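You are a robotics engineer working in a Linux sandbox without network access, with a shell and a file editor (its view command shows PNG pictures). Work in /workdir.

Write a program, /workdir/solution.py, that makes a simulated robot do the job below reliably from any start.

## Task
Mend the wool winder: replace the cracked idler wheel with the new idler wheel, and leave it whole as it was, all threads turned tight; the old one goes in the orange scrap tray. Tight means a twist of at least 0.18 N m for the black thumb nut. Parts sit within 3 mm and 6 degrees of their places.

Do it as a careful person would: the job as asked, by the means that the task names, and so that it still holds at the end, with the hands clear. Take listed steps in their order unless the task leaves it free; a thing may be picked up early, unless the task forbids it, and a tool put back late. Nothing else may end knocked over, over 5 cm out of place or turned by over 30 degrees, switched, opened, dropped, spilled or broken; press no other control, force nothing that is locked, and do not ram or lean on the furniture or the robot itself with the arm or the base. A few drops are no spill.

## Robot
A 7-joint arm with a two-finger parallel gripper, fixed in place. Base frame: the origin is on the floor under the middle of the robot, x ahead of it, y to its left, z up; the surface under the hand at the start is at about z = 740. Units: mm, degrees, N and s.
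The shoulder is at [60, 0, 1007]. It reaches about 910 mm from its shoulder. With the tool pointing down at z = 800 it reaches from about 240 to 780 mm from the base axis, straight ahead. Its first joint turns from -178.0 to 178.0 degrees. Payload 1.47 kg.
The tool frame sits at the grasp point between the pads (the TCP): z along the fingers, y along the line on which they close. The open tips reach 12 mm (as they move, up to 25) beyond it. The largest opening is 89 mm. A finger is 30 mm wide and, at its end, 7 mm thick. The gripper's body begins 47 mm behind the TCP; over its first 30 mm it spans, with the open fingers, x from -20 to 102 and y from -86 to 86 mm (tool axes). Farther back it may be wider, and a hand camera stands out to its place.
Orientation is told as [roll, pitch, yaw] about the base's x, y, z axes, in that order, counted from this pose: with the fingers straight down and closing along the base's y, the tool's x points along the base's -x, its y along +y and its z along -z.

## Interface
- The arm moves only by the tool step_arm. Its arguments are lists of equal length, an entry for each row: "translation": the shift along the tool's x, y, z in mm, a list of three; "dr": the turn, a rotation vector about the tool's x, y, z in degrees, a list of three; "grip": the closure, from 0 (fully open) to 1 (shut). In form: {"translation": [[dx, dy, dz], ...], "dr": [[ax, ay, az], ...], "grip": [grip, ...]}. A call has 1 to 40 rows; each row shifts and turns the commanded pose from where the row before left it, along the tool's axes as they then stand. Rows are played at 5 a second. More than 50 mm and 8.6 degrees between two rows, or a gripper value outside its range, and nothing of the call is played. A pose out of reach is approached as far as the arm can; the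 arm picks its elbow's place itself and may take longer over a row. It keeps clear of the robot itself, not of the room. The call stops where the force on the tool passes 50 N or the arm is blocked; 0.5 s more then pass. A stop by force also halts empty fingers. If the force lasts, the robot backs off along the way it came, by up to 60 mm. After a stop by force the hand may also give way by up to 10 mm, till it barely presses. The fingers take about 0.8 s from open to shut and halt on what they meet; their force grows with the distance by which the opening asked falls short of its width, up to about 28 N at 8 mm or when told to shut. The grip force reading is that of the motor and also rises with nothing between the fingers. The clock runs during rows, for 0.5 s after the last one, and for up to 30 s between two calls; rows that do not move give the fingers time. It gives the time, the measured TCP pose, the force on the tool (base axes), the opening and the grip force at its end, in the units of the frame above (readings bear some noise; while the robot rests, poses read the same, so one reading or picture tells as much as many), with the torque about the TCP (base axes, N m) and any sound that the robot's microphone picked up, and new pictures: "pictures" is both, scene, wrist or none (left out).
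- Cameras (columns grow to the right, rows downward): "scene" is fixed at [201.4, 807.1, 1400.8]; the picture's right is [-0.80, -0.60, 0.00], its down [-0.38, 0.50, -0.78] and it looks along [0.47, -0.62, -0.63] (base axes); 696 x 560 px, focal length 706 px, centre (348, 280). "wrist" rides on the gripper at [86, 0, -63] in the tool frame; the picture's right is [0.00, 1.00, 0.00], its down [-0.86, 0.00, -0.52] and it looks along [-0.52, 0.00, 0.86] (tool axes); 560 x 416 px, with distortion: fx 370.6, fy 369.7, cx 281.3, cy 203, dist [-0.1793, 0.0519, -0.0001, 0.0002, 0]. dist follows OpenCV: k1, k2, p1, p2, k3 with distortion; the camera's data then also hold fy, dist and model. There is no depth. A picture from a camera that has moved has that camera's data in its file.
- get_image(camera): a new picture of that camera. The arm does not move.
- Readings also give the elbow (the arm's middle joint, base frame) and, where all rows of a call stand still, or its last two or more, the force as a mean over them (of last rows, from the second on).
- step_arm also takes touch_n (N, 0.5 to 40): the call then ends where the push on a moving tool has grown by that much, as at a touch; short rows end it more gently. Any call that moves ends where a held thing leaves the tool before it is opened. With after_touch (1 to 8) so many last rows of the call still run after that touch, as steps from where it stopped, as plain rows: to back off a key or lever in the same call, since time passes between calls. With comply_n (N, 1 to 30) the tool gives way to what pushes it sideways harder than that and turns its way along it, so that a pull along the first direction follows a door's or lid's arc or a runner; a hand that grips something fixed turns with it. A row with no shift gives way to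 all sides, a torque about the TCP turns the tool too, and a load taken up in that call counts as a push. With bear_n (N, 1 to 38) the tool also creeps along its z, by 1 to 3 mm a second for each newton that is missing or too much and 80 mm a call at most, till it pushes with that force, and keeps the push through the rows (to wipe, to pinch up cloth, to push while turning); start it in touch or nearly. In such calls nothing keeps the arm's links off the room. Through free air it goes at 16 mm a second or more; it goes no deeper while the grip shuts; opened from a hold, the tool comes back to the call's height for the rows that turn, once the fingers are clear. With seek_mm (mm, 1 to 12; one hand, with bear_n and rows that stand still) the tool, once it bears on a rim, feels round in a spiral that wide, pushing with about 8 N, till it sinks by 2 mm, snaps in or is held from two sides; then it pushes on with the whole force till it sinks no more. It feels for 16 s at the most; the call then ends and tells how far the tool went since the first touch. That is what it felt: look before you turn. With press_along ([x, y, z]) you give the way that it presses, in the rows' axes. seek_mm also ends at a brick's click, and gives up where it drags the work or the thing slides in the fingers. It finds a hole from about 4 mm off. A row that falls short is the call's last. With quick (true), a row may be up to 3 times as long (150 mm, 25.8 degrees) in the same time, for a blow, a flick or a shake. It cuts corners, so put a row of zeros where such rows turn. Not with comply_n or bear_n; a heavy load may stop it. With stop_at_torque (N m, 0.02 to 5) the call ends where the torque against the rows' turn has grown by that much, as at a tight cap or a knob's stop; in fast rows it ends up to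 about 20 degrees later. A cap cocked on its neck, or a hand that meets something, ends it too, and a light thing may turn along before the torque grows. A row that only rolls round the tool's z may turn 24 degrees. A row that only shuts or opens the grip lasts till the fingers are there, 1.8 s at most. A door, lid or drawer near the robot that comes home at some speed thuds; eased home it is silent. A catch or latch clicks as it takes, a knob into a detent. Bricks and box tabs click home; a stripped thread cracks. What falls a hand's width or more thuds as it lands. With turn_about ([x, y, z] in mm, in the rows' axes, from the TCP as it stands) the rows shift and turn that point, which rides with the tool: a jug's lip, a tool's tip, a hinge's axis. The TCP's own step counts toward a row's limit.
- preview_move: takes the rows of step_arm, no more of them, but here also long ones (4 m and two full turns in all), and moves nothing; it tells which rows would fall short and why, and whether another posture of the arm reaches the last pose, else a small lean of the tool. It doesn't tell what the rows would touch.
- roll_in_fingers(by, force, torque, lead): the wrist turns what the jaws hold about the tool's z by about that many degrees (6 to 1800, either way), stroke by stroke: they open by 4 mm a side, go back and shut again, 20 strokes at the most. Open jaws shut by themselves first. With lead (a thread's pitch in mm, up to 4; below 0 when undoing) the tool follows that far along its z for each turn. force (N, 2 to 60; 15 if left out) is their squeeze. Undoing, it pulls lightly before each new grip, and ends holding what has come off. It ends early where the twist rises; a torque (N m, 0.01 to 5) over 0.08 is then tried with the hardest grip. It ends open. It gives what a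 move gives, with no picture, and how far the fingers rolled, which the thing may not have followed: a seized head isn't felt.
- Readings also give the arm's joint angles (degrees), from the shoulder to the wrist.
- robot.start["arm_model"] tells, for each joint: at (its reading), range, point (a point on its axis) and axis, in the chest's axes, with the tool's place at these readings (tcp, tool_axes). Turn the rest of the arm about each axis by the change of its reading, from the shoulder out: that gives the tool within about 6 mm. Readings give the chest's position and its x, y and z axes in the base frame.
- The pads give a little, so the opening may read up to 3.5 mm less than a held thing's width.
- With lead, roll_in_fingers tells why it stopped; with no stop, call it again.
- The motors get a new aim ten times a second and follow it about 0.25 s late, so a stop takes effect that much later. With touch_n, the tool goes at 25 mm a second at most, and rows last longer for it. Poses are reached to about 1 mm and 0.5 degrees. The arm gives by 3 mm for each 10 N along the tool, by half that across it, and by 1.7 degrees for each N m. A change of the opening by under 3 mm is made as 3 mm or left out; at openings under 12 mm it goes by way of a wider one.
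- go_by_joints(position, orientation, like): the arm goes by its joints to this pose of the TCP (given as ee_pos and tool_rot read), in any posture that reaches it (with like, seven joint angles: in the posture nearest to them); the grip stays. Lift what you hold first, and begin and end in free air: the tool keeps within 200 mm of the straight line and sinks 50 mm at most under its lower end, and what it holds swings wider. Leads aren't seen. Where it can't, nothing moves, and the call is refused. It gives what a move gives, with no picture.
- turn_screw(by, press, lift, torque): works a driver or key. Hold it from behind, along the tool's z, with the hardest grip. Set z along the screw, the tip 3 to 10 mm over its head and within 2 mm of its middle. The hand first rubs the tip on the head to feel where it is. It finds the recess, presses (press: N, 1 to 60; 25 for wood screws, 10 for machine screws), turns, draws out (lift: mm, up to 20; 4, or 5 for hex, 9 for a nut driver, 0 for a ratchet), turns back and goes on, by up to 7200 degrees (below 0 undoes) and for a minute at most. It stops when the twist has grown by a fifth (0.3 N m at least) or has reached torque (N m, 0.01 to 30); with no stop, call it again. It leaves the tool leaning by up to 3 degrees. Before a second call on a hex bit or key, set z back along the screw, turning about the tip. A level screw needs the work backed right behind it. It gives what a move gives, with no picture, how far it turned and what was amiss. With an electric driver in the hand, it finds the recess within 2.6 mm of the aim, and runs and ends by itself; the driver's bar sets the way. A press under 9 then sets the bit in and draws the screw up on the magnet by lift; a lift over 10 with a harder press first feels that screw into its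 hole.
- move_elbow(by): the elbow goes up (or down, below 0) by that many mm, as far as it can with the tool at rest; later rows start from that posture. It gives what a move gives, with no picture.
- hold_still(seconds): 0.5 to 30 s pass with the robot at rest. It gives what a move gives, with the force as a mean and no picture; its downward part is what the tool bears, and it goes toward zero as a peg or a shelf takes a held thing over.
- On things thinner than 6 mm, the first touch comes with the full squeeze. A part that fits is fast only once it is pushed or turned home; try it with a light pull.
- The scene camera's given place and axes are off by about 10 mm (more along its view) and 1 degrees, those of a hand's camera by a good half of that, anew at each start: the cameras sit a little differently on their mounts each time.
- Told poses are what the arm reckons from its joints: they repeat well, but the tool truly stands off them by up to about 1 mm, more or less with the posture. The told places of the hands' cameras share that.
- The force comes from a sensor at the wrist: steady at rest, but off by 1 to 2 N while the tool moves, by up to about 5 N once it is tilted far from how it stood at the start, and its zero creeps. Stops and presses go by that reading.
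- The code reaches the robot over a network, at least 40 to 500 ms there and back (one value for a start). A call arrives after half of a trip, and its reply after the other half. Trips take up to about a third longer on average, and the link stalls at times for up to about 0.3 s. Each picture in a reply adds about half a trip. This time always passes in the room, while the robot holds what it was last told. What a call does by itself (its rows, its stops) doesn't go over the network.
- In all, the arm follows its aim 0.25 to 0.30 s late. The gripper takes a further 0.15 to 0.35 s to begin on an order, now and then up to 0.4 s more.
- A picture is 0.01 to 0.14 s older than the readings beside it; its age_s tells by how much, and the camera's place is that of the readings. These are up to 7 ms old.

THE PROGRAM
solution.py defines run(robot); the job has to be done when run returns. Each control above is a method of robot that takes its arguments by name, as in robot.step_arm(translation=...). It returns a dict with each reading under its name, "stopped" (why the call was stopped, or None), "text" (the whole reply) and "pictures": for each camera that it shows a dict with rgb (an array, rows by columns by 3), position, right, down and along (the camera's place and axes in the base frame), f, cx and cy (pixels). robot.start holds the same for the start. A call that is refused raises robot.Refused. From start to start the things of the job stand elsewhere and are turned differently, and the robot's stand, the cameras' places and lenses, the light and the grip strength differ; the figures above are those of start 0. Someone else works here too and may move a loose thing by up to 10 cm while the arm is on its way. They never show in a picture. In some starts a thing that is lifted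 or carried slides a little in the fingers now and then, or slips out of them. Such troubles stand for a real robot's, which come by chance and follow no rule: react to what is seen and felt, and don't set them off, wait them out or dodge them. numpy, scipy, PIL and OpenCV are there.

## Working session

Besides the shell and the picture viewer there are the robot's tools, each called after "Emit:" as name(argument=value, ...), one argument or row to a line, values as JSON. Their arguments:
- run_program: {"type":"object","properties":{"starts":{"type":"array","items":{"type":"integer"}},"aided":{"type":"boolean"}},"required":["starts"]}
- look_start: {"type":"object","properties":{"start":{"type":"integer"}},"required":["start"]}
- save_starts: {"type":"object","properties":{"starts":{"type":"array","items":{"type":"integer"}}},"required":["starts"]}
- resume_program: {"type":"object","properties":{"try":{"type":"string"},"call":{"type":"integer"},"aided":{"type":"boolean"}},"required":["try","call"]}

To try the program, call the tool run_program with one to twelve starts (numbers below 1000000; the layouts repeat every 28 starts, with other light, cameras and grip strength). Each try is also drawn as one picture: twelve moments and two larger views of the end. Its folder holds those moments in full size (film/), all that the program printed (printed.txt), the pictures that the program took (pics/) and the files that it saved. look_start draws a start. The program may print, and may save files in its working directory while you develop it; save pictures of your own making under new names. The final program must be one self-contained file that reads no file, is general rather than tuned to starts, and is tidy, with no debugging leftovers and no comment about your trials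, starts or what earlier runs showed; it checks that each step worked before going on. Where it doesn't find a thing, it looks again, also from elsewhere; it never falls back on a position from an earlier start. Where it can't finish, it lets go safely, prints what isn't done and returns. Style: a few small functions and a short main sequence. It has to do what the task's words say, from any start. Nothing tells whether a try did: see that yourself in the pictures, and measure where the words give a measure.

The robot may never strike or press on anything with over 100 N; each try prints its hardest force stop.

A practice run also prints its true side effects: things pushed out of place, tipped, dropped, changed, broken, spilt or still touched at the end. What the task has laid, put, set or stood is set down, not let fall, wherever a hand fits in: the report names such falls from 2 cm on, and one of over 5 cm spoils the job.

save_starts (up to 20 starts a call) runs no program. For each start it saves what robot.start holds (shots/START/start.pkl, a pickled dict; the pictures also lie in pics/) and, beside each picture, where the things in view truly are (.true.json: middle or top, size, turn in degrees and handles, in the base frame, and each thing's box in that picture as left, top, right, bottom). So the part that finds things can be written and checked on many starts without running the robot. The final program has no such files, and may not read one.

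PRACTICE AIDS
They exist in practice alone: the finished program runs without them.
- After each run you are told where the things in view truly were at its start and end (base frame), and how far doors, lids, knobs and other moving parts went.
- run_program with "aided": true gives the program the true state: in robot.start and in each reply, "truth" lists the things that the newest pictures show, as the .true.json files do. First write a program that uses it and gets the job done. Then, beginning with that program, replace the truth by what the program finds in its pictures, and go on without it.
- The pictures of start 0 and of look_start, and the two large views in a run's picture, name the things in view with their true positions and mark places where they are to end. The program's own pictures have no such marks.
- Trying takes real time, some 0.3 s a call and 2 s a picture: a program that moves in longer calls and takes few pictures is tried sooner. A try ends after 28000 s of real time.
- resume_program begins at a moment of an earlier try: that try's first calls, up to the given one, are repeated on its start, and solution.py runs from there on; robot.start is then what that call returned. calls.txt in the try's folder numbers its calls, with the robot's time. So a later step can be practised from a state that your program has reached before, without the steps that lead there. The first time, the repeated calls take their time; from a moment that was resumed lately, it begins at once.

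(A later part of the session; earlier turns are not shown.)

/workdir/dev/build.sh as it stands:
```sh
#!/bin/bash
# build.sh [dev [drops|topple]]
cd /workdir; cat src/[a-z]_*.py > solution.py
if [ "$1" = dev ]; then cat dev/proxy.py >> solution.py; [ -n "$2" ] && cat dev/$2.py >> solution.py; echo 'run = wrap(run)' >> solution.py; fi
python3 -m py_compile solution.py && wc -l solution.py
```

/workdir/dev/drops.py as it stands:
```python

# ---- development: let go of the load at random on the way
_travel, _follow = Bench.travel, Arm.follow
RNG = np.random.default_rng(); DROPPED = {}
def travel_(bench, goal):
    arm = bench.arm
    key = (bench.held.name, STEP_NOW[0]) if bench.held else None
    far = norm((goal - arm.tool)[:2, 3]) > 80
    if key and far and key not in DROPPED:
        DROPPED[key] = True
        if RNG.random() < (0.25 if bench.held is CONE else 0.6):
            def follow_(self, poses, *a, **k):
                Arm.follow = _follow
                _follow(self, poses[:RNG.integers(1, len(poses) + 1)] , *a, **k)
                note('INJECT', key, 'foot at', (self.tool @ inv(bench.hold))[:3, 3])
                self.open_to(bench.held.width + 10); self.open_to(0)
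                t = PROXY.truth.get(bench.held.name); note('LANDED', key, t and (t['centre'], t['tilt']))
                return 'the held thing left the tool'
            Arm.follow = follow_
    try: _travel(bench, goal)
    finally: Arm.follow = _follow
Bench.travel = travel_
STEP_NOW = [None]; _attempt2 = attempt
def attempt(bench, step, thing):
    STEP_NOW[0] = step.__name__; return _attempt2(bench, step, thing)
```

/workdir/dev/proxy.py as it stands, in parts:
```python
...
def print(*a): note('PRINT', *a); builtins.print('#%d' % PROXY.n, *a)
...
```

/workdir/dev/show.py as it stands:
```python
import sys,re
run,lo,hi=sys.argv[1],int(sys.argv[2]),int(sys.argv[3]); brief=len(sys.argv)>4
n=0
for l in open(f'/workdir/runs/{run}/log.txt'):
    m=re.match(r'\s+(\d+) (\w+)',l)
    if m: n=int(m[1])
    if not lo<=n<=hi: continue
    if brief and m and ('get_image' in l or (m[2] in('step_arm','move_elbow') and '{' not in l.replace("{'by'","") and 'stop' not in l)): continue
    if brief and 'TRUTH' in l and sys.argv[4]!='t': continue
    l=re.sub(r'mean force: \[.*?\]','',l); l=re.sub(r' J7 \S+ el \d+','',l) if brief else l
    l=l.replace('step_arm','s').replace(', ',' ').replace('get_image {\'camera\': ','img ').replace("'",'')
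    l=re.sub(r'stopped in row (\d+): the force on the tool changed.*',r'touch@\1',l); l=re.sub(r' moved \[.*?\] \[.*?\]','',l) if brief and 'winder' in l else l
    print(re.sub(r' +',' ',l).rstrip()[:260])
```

View /workdir/runs/020_start131/film.png

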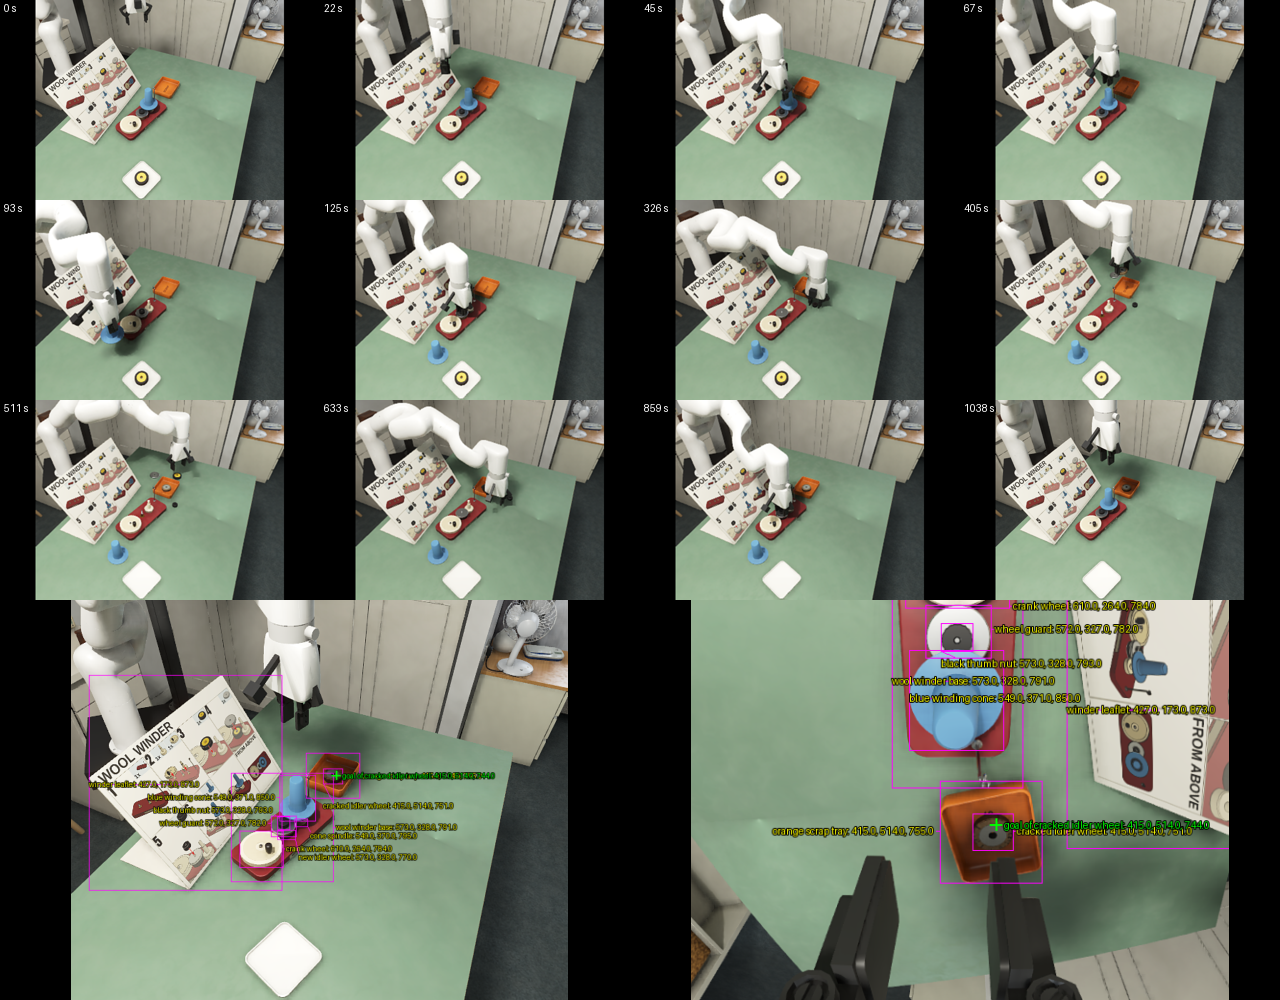

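View /workdir/runs/020_start127/film.png

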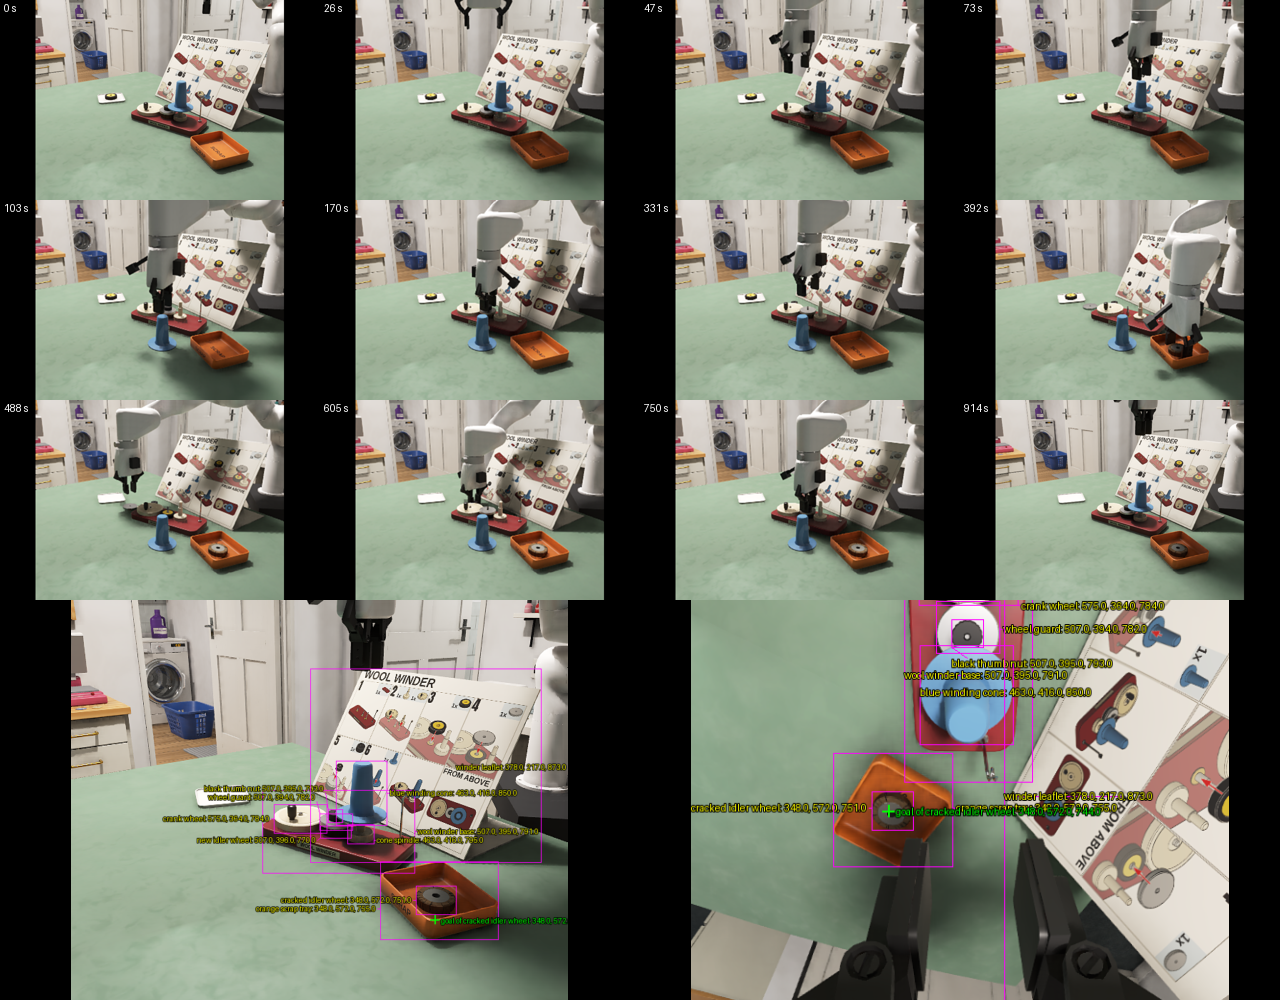

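```bash
cd /workdir && dev/build.sh dev
```

```text
1227 solution.py
```

Emit:
run_program(
  starts=[141,142,143,145,146,147,149,150,152,153,156,157],
)

```text
start 141: the program ran to its end; ended at 882 s after 282 calls; force stops 0; side effects: none; picture: runs/021_start141/film.png
truly, at the start (base frame, mm): wool winder base middle [650.0, 232.0, 791.0], turned -92.0 degrees; crank wheel middle [652.0, 307.0, 784.0], turned -92.0 degrees; cone spindle middle [649.0, 184.0, 795.0], turned -92.0 degrees; new idler wheel middle [583.0, 470.0, 751.0], turned -59.0 degrees; wheel guard middle [650.0, 232.0, 782.0], turned -92.0 degrees; blue winding cone middle [649.0, 184.0, 850.0], turned -92.0 degrees; black thumb nut middle [650.0, 232.0, 793.0], turned -92.0 degrees; cracked idler wheel middle [650.0, 232.0, 770.0], turned -92.0 degrees; orange scrap tray inside top [620.0, -39.0, 744.0], turned -113.0 degrees; orange scrap tray middle [620.0, -39.0, 755.0], turned -113.0 degrees
truly, at the end (base frame, mm): wool winder base middle [649.0, 232.0, 791.0], turned -92.0 degrees; crank wheel middle [652.0, 306.0, 784.0], turned -92.0 degrees; cone spindle middle [648.0, 183.0, 795.0], turned -91.0 degrees; new idler wheel middle [649.0, 231.0, 770.0], turned 87.0 degrees; wheel guard middle [649.0, 231.0, 782.0], turned -85.0 degrees; blue winding cone middle [648.0, 183.0, 850.0], turned -92.0 degrees; black thumb nut middle [649.0, 232.0, 793.0], turned -113.0 degrees; cracked idler wheel middle [620.0, -39.0, 751.0], turned 157.0 degrees; orange scrap tray inside top [620.0, -39.0, 744.0], turned -113.0 degrees; winder leaflet middle [845.0, 359.0, 873.0], turned -89.0 degrees; orange scrap tray middle [620.0, -39.0, 755.0], turned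 -113.0 degrees; white spares dish middle [583.0, 469.0, 744.0], turned -59.0 degrees
#85 wheel guard: it has slipped out of the fingers
#283 real 1205.99427318573 cpu 16.791851248

start 142: the program ran to its end; ended at 919 s after 293 calls; force stops 0; side effects: none; picture: runs/021_start142/film.png
truly, at the start (base frame, mm): wool winder base middle [676.0, 344.0, 791.0], turned -91.0 degrees; crank wheel middle [677.0, 418.0, 784.0], turned -91.0 degrees; cone spindle middle [675.0, 295.0, 795.0], turned -91.0 degrees; new idler wheel middle [613.0, 639.0, 751.0], turned -66.0 degrees; wheel guard middle [676.0, 344.0, 782.0], turned -91.0 degrees; blue winding cone middle [675.0, 295.0, 850.0], turned -91.0 degrees; black thumb nut middle [676.0, 344.0, 793.0], turned -91.0 degrees; cracked idler wheel middle [676.0, 344.0, 770.0], turned -91.0 degrees; orange scrap tray inside top [659.0, 86.0, 744.0], turned -96.0 degrees
truly, at the end (base frame, mm): wool winder base middle [676.0, 344.0, 791.0], turned -91.0 degrees; crank wheel middle [677.0, 418.0, 784.0], turned -91.0 degrees; cone spindle middle [675.0, 295.0, 795.0], turned -91.0 degrees; new idler wheel middle [676.0, 343.0, 770.0], turned -52.0 degrees; wheel guard middle [676.0, 343.0, 782.0], turned 82.0 degrees; blue winding cone middle [675.0, 295.0, 850.0], turned -77.0 degrees; black thumb nut middle [676.0, 344.0, 793.0], turned -107.0 degrees; cracked idler wheel middle [658.0, 86.0, 751.0], turned 174.0 degrees; orange scrap tray inside top [659.0, 86.0, 744.0], turned -96.0 degrees; winder leaflet middle [881.0, 283.0, 873.0], turned -83.0 degrees; orange scrap tray middle [659.0, 86.0, 755.0], turned -96.0 degrees
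#174 wheel guard: it was not between the fingers
#294 real 1256.0940551757812 cpu 19.136384999

start 143: the program ran to its end; ended at 798 s after 257 calls; force stops 0; side effects: none; picture: runs/021_start143/film.png
truly, at the start (base frame, mm): wool winder base middle [628.0, -5.0, 791.0], turned -75.0 degrees; crank wheel middle [608.0, 67.0, 784.0], turned -75.0 degrees; cone spindle middle [641.0, -51.0, 795.0], turned -75.0 degrees; new idler wheel middle [585.0, 258.0, 751.0], turned -118.0 degrees; wheel guard middle [628.0, -5.0, 782.0], turned -75.0 degrees; blue winding cone middle [641.0, -51.0, 850.0], turned -75.0 degrees; black thumb nut middle [628.0, -5.0, 793.0], turned -75.0 degrees; cracked idler wheel middle [628.0, -5.0, 770.0], turned -75.0 degrees; orange scrap tray inside top [646.0, -238.0, 744.0], turned -84.0 degrees; white spares dish middle [585.0, 258.0, 744.0], turned -118.0 degrees
truly, at the end (base frame, mm): wool winder base middle [628.0, -5.0, 791.0], turned -74.0 degrees; crank wheel middle [608.0, 67.0, 784.0], turned -75.0 degrees; cone spindle middle [641.0, -51.0, 795.0], turned -74.0 degrees; new idler wheel middle [628.0, -4.0, 770.0], turned -73.0 degrees; wheel guard middle [628.0, -5.0, 782.0], turned -136.0 degrees; blue winding cone middle [641.0, -51.0, 850.0], turned -59.0 degrees; black thumb nut middle [628.0, -5.0, 793.0], turned -84.0 degrees; cracked idler wheel middle [645.0, -240.0, 751.0], turned -174.0 degrees; orange scrap tray inside top [646.0, -238.0, 744.0], turned -84.0 degrees; winder leaflet middle [874.0, 34.0, 873.0], turned -90.0 degrees; orange scrap tray middle [646.0, -238.0, 755.0], turned -84.0 degrees
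#258 real 1133.9080545902252 cpu 16.348263329

start 145: the program ran to its end; ended at 849 s after 272 calls; force stops 0; side effects: none; picture: runs/021_start145/film.png
truly, at the start (base frame, mm): wool winder base middle [679.0, 292.0, 791.0], turned -97.0 degrees; crank wheel middle [688.0, 366.0, 784.0], turned -97.0 degrees; cone spindle middle [674.0, 244.0, 795.0], turned -97.0 degrees; new idler wheel middle [617.0, 525.0, 751.0], turned -94.0 degrees; wheel guard middle [679.0, 292.0, 782.0], turned -97.0 degrees; blue winding cone middle [674.0, 244.0, 850.0], turned -97.0 degrees; black thumb nut middle [679.0, 292.0, 793.0], turned -97.0 degrees; cracked idler wheel middle [679.0, 292.0, 770.0], turned -97.0 degrees; orange scrap tray inside top [605.0, -2.0, 744.0], turned -105.0 degrees; orange scrap tray middle [605.0, -2.0, 755.0], turned -105.0 degrees
truly, at the end (base frame, mm): wool winder base middle [679.0, 292.0, 791.0], turned -97.0 degrees; crank wheel middle [688.0, 366.0, 784.0], turned -97.0 degrees; cone spindle middle [674.0, 244.0, 795.0], turned -97.0 degrees; new idler wheel middle [680.0, 292.0, 770.0], turned -56.0 degrees; wheel guard middle [680.0, 292.0, 782.0], turned -96.0 degrees; blue winding cone middle [674.0, 244.0, 850.0], turned -96.0 degrees; black thumb nut middle [679.0, 292.0, 793.0], turned -105.0 degrees; cracked idler wheel middle [604.0, -2.0, 751.0], turned 165.0 degrees; orange scrap tray inside top [605.0, -2.0, 744.0], turned -105.0 degrees; winder leaflet middle [886.0, 328.0, 873.0], turned -91.0 degrees; orange scrap tray middle [605.0, -2.0, 755.0], turned -105.0 degrees; white spares dish middle [616.0, 526.0, 744.0], turned -94.0 degrees
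#273 real 1188.7126054763794 cpu 16.868041055

start 146: the program ran to its end; ended at 860 s after 273 calls; force stops 0; side effects: none; picture: runs/021_start146/film.png
truly, at the start (base frame, mm): wool winder base middle [670.0, 331.0, 791.0], turned -71.0 degrees; crank wheel middle [646.0, 402.0, 784.0], turned -71.0 degrees; cone spindle middle [686.0, 286.0, 795.0], turned -71.0 degrees; new idler wheel middle [636.0, 593.0, 751.0], turned -60.0 degrees; wheel guard middle [670.0, 331.0, 782.0], turned -71.0 degrees; blue winding cone middle [686.0, 286.0, 850.0], turned -71.0 degrees; black thumb nut middle [670.0, 331.0, 793.0], turned -71.0 degrees; cracked idler wheel middle [670.0, 331.0, 770.0], turned -71.0 degrees; orange scrap tray inside top [641.0, 42.0, 744.0], turned -119.0 degrees
truly, at the end (base frame, mm): wool winder base middle [668.0, 330.0, 791.0], turned -71.0 degrees; crank wheel middle [644.0, 401.0, 784.0], turned -71.0 degrees; cone spindle middle [684.0, 285.0, 795.0], turned -71.0 degrees; new idler wheel middle [668.0, 330.0, 770.0], turned -26.0 degrees; wheel guard middle [669.0, 331.0, 782.0], turned 139.0 degrees; blue winding cone middle [684.0, 285.0, 850.0], turned -71.0 degrees; black thumb nut middle [668.0, 330.0, 793.0], turned -78.0 degrees; cracked idler wheel middle [642.0, 42.0, 751.0], turned -29.0 degrees; orange scrap tray inside top [641.0, 42.0, 744.0], turned -119.0 degrees; winder leaflet middle [885.0, 297.0, 873.0], turned -90.0 degrees; orange scrap tray middle [641.0, 42.0, 755.0], turned -119.0 degrees; white spares dish middle [636.0, 593.0, 744.0], turned -60.0 degrees
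#274 real 1297.5183551311493 cpu 16.872081772

start 147: the program ran to its end; ended at 820 s after 256 calls; force stops 0; side effects: none; picture: runs/021_start147/film.png
truly, at the start (base frame, mm): wool winder base middle [678.0, 75.0, 791.0], turned -86.0 degrees; crank wheel middle [673.0, 150.0, 784.0], turned -86.0 degrees; cone spindle middle [682.0, 27.0, 795.0], turned -86.0 degrees; new idler wheel middle [650.0, 335.0, 751.0], turned -96.0 degrees; wheel guard middle [678.0, 75.0, 782.0], turned -86.0 degrees; blue winding cone middle [682.0, 27.0, 850.0], turned -86.0 degrees; black thumb nut middle [678.0, 75.0, 793.0], turned -86.0 degrees; cracked idler wheel middle [678.0, 75.0, 770.0], turned -86.0 degrees; orange scrap tray inside top [665.0, -248.0, 744.0], turned -72.0 degrees
truly, at the end (base frame, mm): wool winder base middle [678.0, 75.0, 791.0], turned -86.0 degrees; crank wheel middle [673.0, 150.0, 784.0], turned -86.0 degrees; cone spindle middle [682.0, 27.0, 795.0], turned -88.0 degrees; new idler wheel middle [678.0, 75.0, 770.0], turned -33.0 degrees; wheel guard middle [677.0, 75.0, 782.0], turned -89.0 degrees; blue winding cone middle [682.0, 27.0, 850.0], turned -72.0 degrees; black thumb nut middle [678.0, 75.0, 793.0], turned -97.0 degrees; cracked idler wheel middle [665.0, -248.0, 751.0], turned -162.0 degrees; orange scrap tray inside top [666.0, -248.0, 744.0], turned -72.0 degrees; winder leaflet middle [914.0, 92.0, 873.0], turned -89.0 degrees; orange scrap tray middle [666.0, -248.0, 755.0], turned -72.0 degrees; white spares dish middle [650.0, 335.0, 744.0], turned -96.0 degrees
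#257 real 1166.8840036392212 cpu 16.183341793

start 149: the program ran to its end; ended at 943 s after 273 calls; force stops 0; side effects: none; picture: runs/021_start149/film.png
truly, at the start (base frame, mm): wool winder base middle [679.0, 286.0, 791.0], turned -77.0 degrees; crank wheel middle [663.0, 359.0, 784.0], turned -77.0 degrees; cone spindle middle [690.0, 239.0, 795.0], turned -77.0 degrees; new idler wheel middle [628.0, 535.0, 751.0], turned -84.0 degrees; wheel guard middle [679.0, 286.0, 782.0], turned -77.0 degrees; blue winding cone middle [690.0, 239.0, 850.0], turned -77.0 degrees; black thumb nut middle [679.0, 286.0, 793.0], turned -77.0 degrees; cracked idler wheel middle [679.0, 286.0, 770.0], turned -77.0 degrees; orange scrap tray inside top [631.0, 53.0, 744.0], turned -94.0 degrees
truly, at the end (base frame, mm): wool winder base middle [679.0, 286.0, 791.0], turned -77.0 degrees; crank wheel middle [663.0, 359.0, 784.0], turned -77.0 degrees; cone spindle middle [690.0, 239.0, 795.0], turned -77.0 degrees; new idler wheel middle [679.0, 287.0, 770.0], turned -42.0 degrees; wheel guard middle [680.0, 287.0, 782.0], turned -77.0 degrees; blue winding cone middle [690.0, 240.0, 850.0], turned -77.0 degrees; black thumb nut middle [679.0, 286.0, 793.0], turned -85.0 degrees; cracked idler wheel middle [630.0, 53.0, 751.0], turned 177.0 degrees; orange scrap tray inside top [632.0, 53.0, 744.0], turned -94.0 degrees; winder leaflet middle [877.0, 308.0, 873.0], turned -91.0 degrees; orange scrap tray middle [632.0, 53.0, 755.0], turned -94.0 degrees; white spares dish middle [628.0, 535.0, 744.0], turned -84.0 degrees
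#274 real 1266.1477932929993 cpu 16.697915174

start 150: the program ran to its end; ended at 869 s after 273 calls; force stops 0; side effects: none; picture: runs/021_start150/film.png
truly, at the start (base frame, mm): wool winder base middle [643.0, 359.0, 791.0], turned -68.0 degrees; crank wheel middle [615.0, 428.0, 784.0], turned -68.0 degrees; cone spindle middle [661.0, 314.0, 795.0], turned -68.0 degrees; new idler wheel middle [629.0, 581.0, 751.0], turned -98.0 degrees; wheel guard middle [643.0, 359.0, 782.0], turned -68.0 degrees; blue winding cone middle [661.0, 314.0, 850.0], turned -68.0 degrees; black thumb nut middle [643.0, 359.0, 793.0], turned -68.0 degrees; cracked idler wheel middle [643.0, 359.0, 770.0], turned -68.0 degrees; orange scrap tray inside top [614.0, 74.0, 744.0], turned -67.0 degrees; orange scrap tray middle [614.0, 74.0, 755.0], turned -67.0 degrees
truly, at the end (base frame, mm): wool winder base middle [643.0, 359.0, 791.0], turned -68.0 degrees; crank wheel middle [615.0, 428.0, 784.0], turned -68.0 degrees; cone spindle middle [662.0, 314.0, 795.0], turned -69.0 degrees; new idler wheel middle [643.0, 359.0, 770.0], turned -16.0 degrees; wheel guard middle [643.0, 360.0, 782.0], turned -68.0 degrees; blue winding cone middle [662.0, 315.0, 850.0], turned -68.0 degrees; black thumb nut middle [643.0, 359.0, 793.0], turned -76.0 degrees; cracked idler wheel middle [613.0, 74.0, 751.0], turned -157.0 degrees; orange scrap tray inside top [614.0, 74.0, 744.0], turned -67.0 degrees; winder leaflet middle [866.0, 350.0, 873.0], turned -89.0 degrees; orange scrap tray middle [614.0, 74.0, 755.0], turned -67.0 degrees; white spares dish middle [629.0, 582.0, 744.0], turned -98.0 degrees
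#274 real 1208.1865065097809 cpu 16.15698797

start 152: the program ran to its end; ended at 925 s after 277 calls; force stops 0; side effects: none; picture: runs/021_start152/film.png
truly, at the start (base frame, mm): wool winder base middle [668.0, 172.0, 791.0], turned -99.0 degrees; crank wheel middle [679.0, 246.0, 784.0], turned -99.0 degrees; cone spindle middle [661.0, 124.0, 795.0], turned -99.0 degrees; new idler wheel middle [702.0, 459.0, 751.0], turned -65.0 degrees; wheel guard middle [668.0, 172.0, 782.0], turned -99.0 degrees; blue winding cone middle [661.0, 124.0, 850.0], turned -99.0 degrees; black thumb nut middle [668.0, 172.0, 793.0], turned -99.0 degrees; cracked idler wheel middle [668.0, 172.0, 770.0], turned -99.0 degrees; orange scrap tray inside top [647.0, -70.0, 744.0], turned -95.0 degrees; orange scrap tray middle [647.0, -70.0, 755.0], turned -95.0 degrees
truly, at the end (base frame, mm): wool winder base middle [668.0, 172.0, 791.0], turned -99.0 degrees; crank wheel middle [679.0, 246.0, 784.0], turned -99.0 degrees; cone spindle middle [660.0, 124.0, 795.0], turned -102.0 degrees; new idler wheel middle [667.0, 172.0, 770.0], turned -44.0 degrees; wheel guard middle [668.0, 172.0, 782.0], turned 133.0 degrees; blue winding cone middle [660.0, 123.0, 850.0], turned -98.0 degrees; black thumb nut middle [668.0, 172.0, 793.0], turned -108.0 degrees; cracked idler wheel middle [647.0, -71.0, 751.0], turned 175.0 degrees; orange scrap tray inside top [647.0, -70.0, 744.0], turned -95.0 degrees; orange scrap tray middle [647.0, -70.0, 755.0], turned -95.0 degrees; winder leaflet middle [923.0, 265.0, 873.0], turned -92.0 degrees
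#278 real 1316.9731001853943 cpu 16.873313566

start 153: the program ran to its end; ended at 928 s after 298 calls; force stops 0; side effects: none; picture: runs/021_start153/film.png
truly, at the start (base frame, mm): wool winder base middle [658.0, 287.0, 791.0], turned -91.0 degrees; crank wheel middle [659.0, 361.0, 784.0], turned -91.0 degrees; cone spindle middle [656.0, 238.0, 795.0], turned -91.0 degrees; new idler wheel middle [614.0, 574.0, 751.0], turned -72.0 degrees; wheel guard middle [658.0, 287.0, 782.0], turned -91.0 degrees; blue winding cone middle [656.0, 238.0, 850.0], turned -91.0 degrees; black thumb nut middle [658.0, 287.0, 793.0], turned -91.0 degrees; cracked idler wheel middle [658.0, 287.0, 770.0], turned -91.0 degrees; orange scrap tray inside top [610.0, 9.0, 744.0], turned -112.0 degrees; white spares dish middle [614.0, 574.0, 744.0], turned -72.0 degrees
truly, at the end (base frame, mm): wool winder base middle [657.0, 287.0, 791.0], turned -91.0 degrees; crank wheel middle [659.0, 361.0, 784.0], turned -91.0 degrees; cone spindle middle [656.0, 238.0, 795.0], turned -91.0 degrees; new idler wheel middle [658.0, 287.0, 770.0], turned -43.0 degrees; wheel guard middle [656.0, 287.0, 782.0], turned -94.0 degrees; blue winding cone middle [657.0, 239.0, 850.0], turned 104.0 degrees; black thumb nut middle [657.0, 287.0, 793.0], turned -97.0 degrees; cracked idler wheel middle [609.0, 9.0, 751.0], turned 158.0 degrees; orange scrap tray inside top [611.0, 9.0, 744.0], turned -112.0 degrees; winder leaflet middle [855.0, 287.0, 873.0], turned -86.0 degrees; orange scrap tray middle [611.0, 9.0, 755.0], turned -112.0 degrees
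#251 blue winding cone: it has slipped out of the fingers
#299 real 1274.792691230774 cpu 20.893091568

start 156: the program ran to its end; ended at 925 s after 312 calls; force stops 0; side effects: none; picture: runs/021_start156/film.png
truly, at the start (base frame, mm): wool winder base middle [690.0, 280.0, 791.0], turned -99.0 degrees; crank wheel middle [702.0, 354.0, 784.0], turned -99.0 degrees; cone spindle middle [682.0, 233.0, 795.0], turned -99.0 degrees; new idler wheel middle [570.0, 605.0, 751.0], turned -98.0 degrees; wheel guard middle [690.0, 280.0, 782.0], turned -99.0 degrees; blue winding cone middle [682.0, 233.0, 850.0], turned -99.0 degrees; black thumb nut middle [690.0, 280.0, 793.0], turned -99.0 degrees; cracked idler wheel middle [690.0, 280.0, 770.0], turned -99.0 degrees; orange scrap tray inside top [618.0, 6.0, 744.0], turned -83.0 degrees; orange scrap tray middle [618.0, 6.0, 755.0], turned -83.0 degrees
truly, at the end (base frame, mm): wool winder base middle [689.0, 280.0, 791.0], turned -99.0 degrees; crank wheel middle [701.0, 354.0, 784.0], turned -99.0 degrees; cone spindle middle [682.0, 232.0, 795.0], turned -99.0 degrees; new idler wheel middle [689.0, 280.0, 770.0], turned -70.0 degrees; wheel guard middle [689.0, 281.0, 782.0], turned -99.0 degrees; blue winding cone middle [682.0, 232.0, 850.0], turned -100.0 degrees; black thumb nut middle [689.0, 280.0, 793.0], turned -105.0 degrees; cracked idler wheel middle [618.0, 7.0, 751.0], turned -45.0 degrees; orange scrap tray inside top [617.0, 7.0, 744.0], turned -83.0 degrees; winder leaflet middle [880.0, 310.0, 873.0], turned -90.0 degrees; orange scrap tray middle [617.0, 7.0, 755.0], turned -83.0 degrees
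#106 cracked idler wheel: it has slipped out of the fingers
#313 real 1288.9628949165344 cpu 19.147857543

start 157: the program ran to its end; ended at 935 s after 273 calls; force stops 0; side effects: none; picture: runs/021_start157/film.png
truly, at the start (base frame, mm): wool winder base middle [670.0, 280.0, 791.0], turned -73.0 degrees; crank wheel middle [648.0, 352.0, 784.0], turned -73.0 degrees; cone spindle middle [685.0, 234.0, 795.0], turned -73.0 degrees; new idler wheel middle [649.0, 546.0, 751.0], turned -79.0 degrees; wheel guard middle [670.0, 280.0, 782.0], turned -73.0 degrees; blue winding cone middle [685.0, 234.0, 850.0], turned -73.0 degrees; black thumb nut middle [670.0, 280.0, 793.0], turned -73.0 degrees; cracked idler wheel middle [670.0, 280.0, 770.0], turned -73.0 degrees; orange scrap tray inside top [625.0, -29.0, 744.0], turned -82.0 degrees
truly, at the end (base frame, mm): wool winder base middle [670.0, 280.0, 791.0], turned -73.0 degrees; crank wheel middle [648.0, 351.0, 784.0], turned -73.0 degrees; cone spindle middle [685.0, 234.0, 795.0], turned -73.0 degrees; new idler wheel middle [670.0, 280.0, 770.0], turned -31.0 degrees; wheel guard middle [671.0, 280.0, 782.0], turned -73.0 degrees; blue winding cone middle [685.0, 233.0, 850.0], turned -73.0 degrees; black thumb nut middle [670.0, 280.0, 793.0], turned -81.0 degrees; cracked idler wheel middle [626.0, -28.0, 751.0], turned -172.0 degrees; orange scrap tray inside top [625.0, -29.0, 744.0], turned -82.0 degrees; winder leaflet middle [880.0, 260.0, 873.0], turned -90.0 degrees; orange scrap tray middle [625.0, -29.0, 755.0], turned -82.0 degrees
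#274 real 1219.7006194591522 cpu 16.683182517
```

```bash
cd /workdir && dev/build.sh && cmp solution.py tmp/final_v1.py && python3 dev/stat.py 021 | cut -c1-330
```

```text
1158 solution.py
021_start141 rolls -2160 2172 twist [0.46] tops [895.3, 777.1, 786.5, 799.5, 895.1] seeks [(163, 795, 795)] []
021_start142 rolls -2160 2161 twist [0.47] tops [894.7, 776.9, 786.1, 799.4, 894.8] seeks [] []
021_start143 rolls -2160 2161 twist [0.32] tops [894.6, 776.8, 785.9, 799.2, 894.5] seeks [(198, 825, 819)] []
021_start145 rolls -2160 2162 twist [0.3] tops [895.0, 777.0, 786.2, 799.3, 894.9] seeks [] []
021_start146 rolls -2160 2161 twist [0.32] tops [895.4, 777.5, 786.9, 800.0, 895.4] seeks [(153, 802, 789), (214, 826, 819), (257, 872, 872)] []
021_start147 rolls -2160 2161 twist [0.4] tops [895.6, 777.4, 786.6, 799.7, 895.4] seeks [(137, 796, 789), (240, 889, 868)] []
021_start149 rolls -2160 2161 twist [0.35] tops [894.9, 776.9, 786.3, 799.5, 894.9] seeks [] []
021_start150 rolls -2160 2161 twist [0.36] tops [894.9, 777.0, 786.2, 799.5, 895.2] seeks [(257, 871, 867)] []
021_start152 rolls -2160 2161 twist [0.24, 0.4] tops [893.2, 775.7, 784.7, 798.1, 893.6] seeks [(154, 801, 787), (185, 817, 799), (216, 823, 818), (261, 869, 865)] []
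021_start153 rolls -2160 2161 twist [0.31] tops [895.0, 776.3, 785.8, 799.0, 894.4] seeks [] []
021_start156 rolls -2160 2174 twist [0.2, 0.21, 0.17, 0.17, 0.15, 0.13, 0.13, 0.11, 0.03, 0.04, 0.19, 0.27] tops [894.4, 776.6, 785.8, 798.9, 894.3] seeks [(181, 802, 788)] []
021_start157 rolls -2160 2161 twist [0.27] tops [895.2, 777.1, 786.6, 799.9, 895.2] seeks [] []
```

```bash
cd /workdir && for a in "141 82 100" "153 248 268" "156 102 125" "142 170 192"; do set -- $a; echo == $1; python3 dev/show.py 021_start$1 $2 $3 | grep -v " fit \| img " | sed 's/ Tz.* o / o /; s/ r \[[^]]*\]//; s/J7.*el [0-9]*//' | cut -c1-150 | awk 'NR<=7 || /SPOT|PRINT|search/'; done; python3 - <<'E'
import re,glob,collections,numpy as np
L=collections.defaultdict(list); Fa=collections.Counter()
for f in glob.glob('/workdir/runs/021_*/log.txt'):
    fits=[]
    for l in open(f):
        m=re.match(r'\s+fit (.*?) (\d+) (\d\.\d\d) ',l)
        if m: fits.append((m[1],int(m[2]),float(m[3])))
        m=re.match(r'\s+SPOT (.*?) (True|False)(?: like (\S+))?',l)
        if m:
            own=[x for x in fits if x[0]==m[1]]
            if m[2]=='True': L[(m[1],own[-1][1])].append((max(x[2] for x in own),float(m[3])))
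            else: Fa[(m[1],own[-1][1])]+=1
            fits=[]
        elif re.match(r'\s+\d+ ',l): fits=[]
for k,v in sorted(L.items()): v=np.array(v); print(k,len(v),'fit min/5%/med',np.percentile(v[:,0],[0,5,50]).round(2),'like',np.percentile(v[:,1],[0,5,50]).round(2),'missed',Fa[k])
print(Fa)
E
```

```text
== 141
 82 s 1 t 350.3 p [650.3 231.1 800.7] F [0.1 0.4 0.0] o 58.0 
 83 s 2 t 351.3 p [650.3 231.1 800.7] F [0.1 0.5 0.1] o 58.0 
 84 s 9 t 353.5 p [650.6 231.3 831.8] F [-0.1 0.5 -0.1] o 0.0  stopped in row 7: the held thing left the tool; the commanded pose is now the measured 
PRINT wheel guard: it has slipped out of the fingers
 85 s 1 t 354.7 p [650.5 231.3 831.7] F [-0.2 0.4 -0.2] o 13.9 
 86 s 2 t 355.6 p [650.5 231.3 831.7] F [-0.1 0.6 -0.3] o 13.9 
 87 s 12 t 358.6 p [651.0 231.3 887.1] F [-0.3 0.9 -0.1] o 13.9 
 SPOT wheel guard True like 0.95
 SPOT wool winder True like 0.72
== 153
 248 s 2 t 821.4 p [523.4 267.6 801.0] F [0.6 -0.9 0.2] o 35.7 
 249 s 5 t 823.0 p [523.1 267.5 816.2] F [0.7 -0.9 -0.8] o 35.7 
 250 s 11 t 825.3 p [522.5 267.9 923.7] F [0.7 -1.0 0.4] o 0.0  stopped in row 5: the held thing left the tool; the commanded pose is now the measured
PRINT blue winding cone: it has slipped out of the fingers
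 251 s 1 t 826.7 p [522.7 268.2 923.9] F [1.1 -1.0 0.3] o 14.1 
 252 s 2 t 827.8 p [522.7 268.2 923.9] F [1.1 -1.0 0.4] o 14.1 
 253 s 5 t 829.5 p [522.8 268.2 940.0] F [0.8 -1.0 0.3] o 14.1 
 search blue winding cone 4 0.92 [515.5 261.5 740. ]
 SPOT blue winding cone True like 0.87
 SPOT blue winding cone True like 0.83
== 156
 102 s 11 t 398.3 p [688.9 280.4 837.2] F [0.2 -0.1 -0.2] o 50.9 
 103 s 15 t 402.2 p [614.4 47.5 889.1] F [-0.1 -0.4 -0.3] o 50.9 
 104 s 2 t 403.3 p [618.2 3.8 888.5] F [0.1 -0.3 -0.5] o 50.9 
 105 s 3 {touch_n: 8} t 406.2 p [618.4 3.4 838.6] F [-0.1 -0.1 0.0] o 39.9  stopped in row 3: the held thing left the tool; the commanded pose is now 
PRINT cracked idler wheel: it has slipped out of the fingers
 106 s 1 t 407.6 p [618.5 3.4 838.6] F [-0.1 -0.1 -0.1] o 54.3 
 107 s 2 t 408.7 p [618.5 3.4 838.6] F [-0.1 -0.2 0.0] o 54.3 
 search cracked idler wheel 4 0.96 [614.5 21.8 744. ]
 SPOT cracked idler wheel True like 0.96
 SPOT cracked idler wheel True like 0.87
== 142
 170 s 2 t 529.4 p [543.5 239.5 827.4] F [0.3 -0.1 0.3] o 76.0 
 171 s 2 t 530.5 p [543.5 239.5 827.4] F [0.2 -0.1 0.2] o 76.0 
 172 s 3 {touch_n: 8} t 533.3 p [543.0 239.3 778.3] F [0.3 0.0 0.3] o 76.0 
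PRINT wheel guard: it was not between the fingers
 174 s 1 t 535.0 p [543.1 239.5 778.4] F [0.3 0.0 0.2] o 88.7 
 175 s 2 t 536.1 p [543.1 239.5 778.4] F [0.3 0.0 0.3] o 88.7 
 176 s 13 t 539.4 p [543.4 239.2 834.1] F [0.3 -0.2 0.0] o 88.7 
 search wheel guard 4 0.96 [497.4 155.9 740. ]
 SPOT wheel guard True like 0.96
 SPOT wheel guard True like 0.87
('black thumb nut', 1) 12 fit min/5%/med [0.77 0.79 0.84] like [0.84 0.84 0.86] missed 0
('blue winding cone', 1) 13 fit min/5%/med [0.69 0.76 0.85] like [0.82 0.82 0.82] missed 0
('blue winding cone', 4) 1 fit min/5%/med [0.82 0.82 0.82] like [0.87 0.87 0.87] missed 0
('cracked idler wheel', 1) 13 fit min/5%/med [0.75 0.77 0.86] like [0.87 0.87 0.87] missed 0
('cracked idler wheel', 4) 1 fit min/5%/med [0.9 0.9 0.9] like [0.96 0.96 0.96] missed 0
('leaflet', 4) 12 fit min/5%/med [0.69 0.69 0.76] like [0.69 0.7  0.79] missed 0
('new idler wheel', 1) 21 fit min/5%/med [0.89 0.91 0.97] like [0.58 0.69 0.87] missed 0
('new idler wheel', 4) 12 fit min/5%/med [0.78 0.83 0.98] like [0.64 0.73 0.88] missed 0
('orange scrap tray', 1) 24 fit min/5%/med [0.66 0.71 0.92] like [0.73 0.77 0.82] missed 0
('orange scrap tray', 4) 12 fit min/5%/med [0.72 0.73 0.84] like [0.83 0.86 0.89] missed 0
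('spares dish', 4) 12 fit min/5%/med [0.56 0.57 0.71] like [0.9  0.91 0.94] missed 0
('wheel guard', 1) 13 fit min/5%/med [0.7  0.71 0.83] like [0.85 0.85 0.87] missed 0
('wheel guard', 4) 2 fit min/5%/med [0.85 0.86 0.92] like [0.95 0.95 0.96] missed 0
('wool winder', 1) 157 fit min/5%/med [0.58 0.72 0.87] like [0.47 0.49 0.66] missed 0
Counter()
```

```bash
cd /workdir && sed -i 's/(0.25 if bench.held is CONE else 0.6)/0.5/' dev/drops.py && dev/build.sh dev drops
```

```text
1252 solution.py
```

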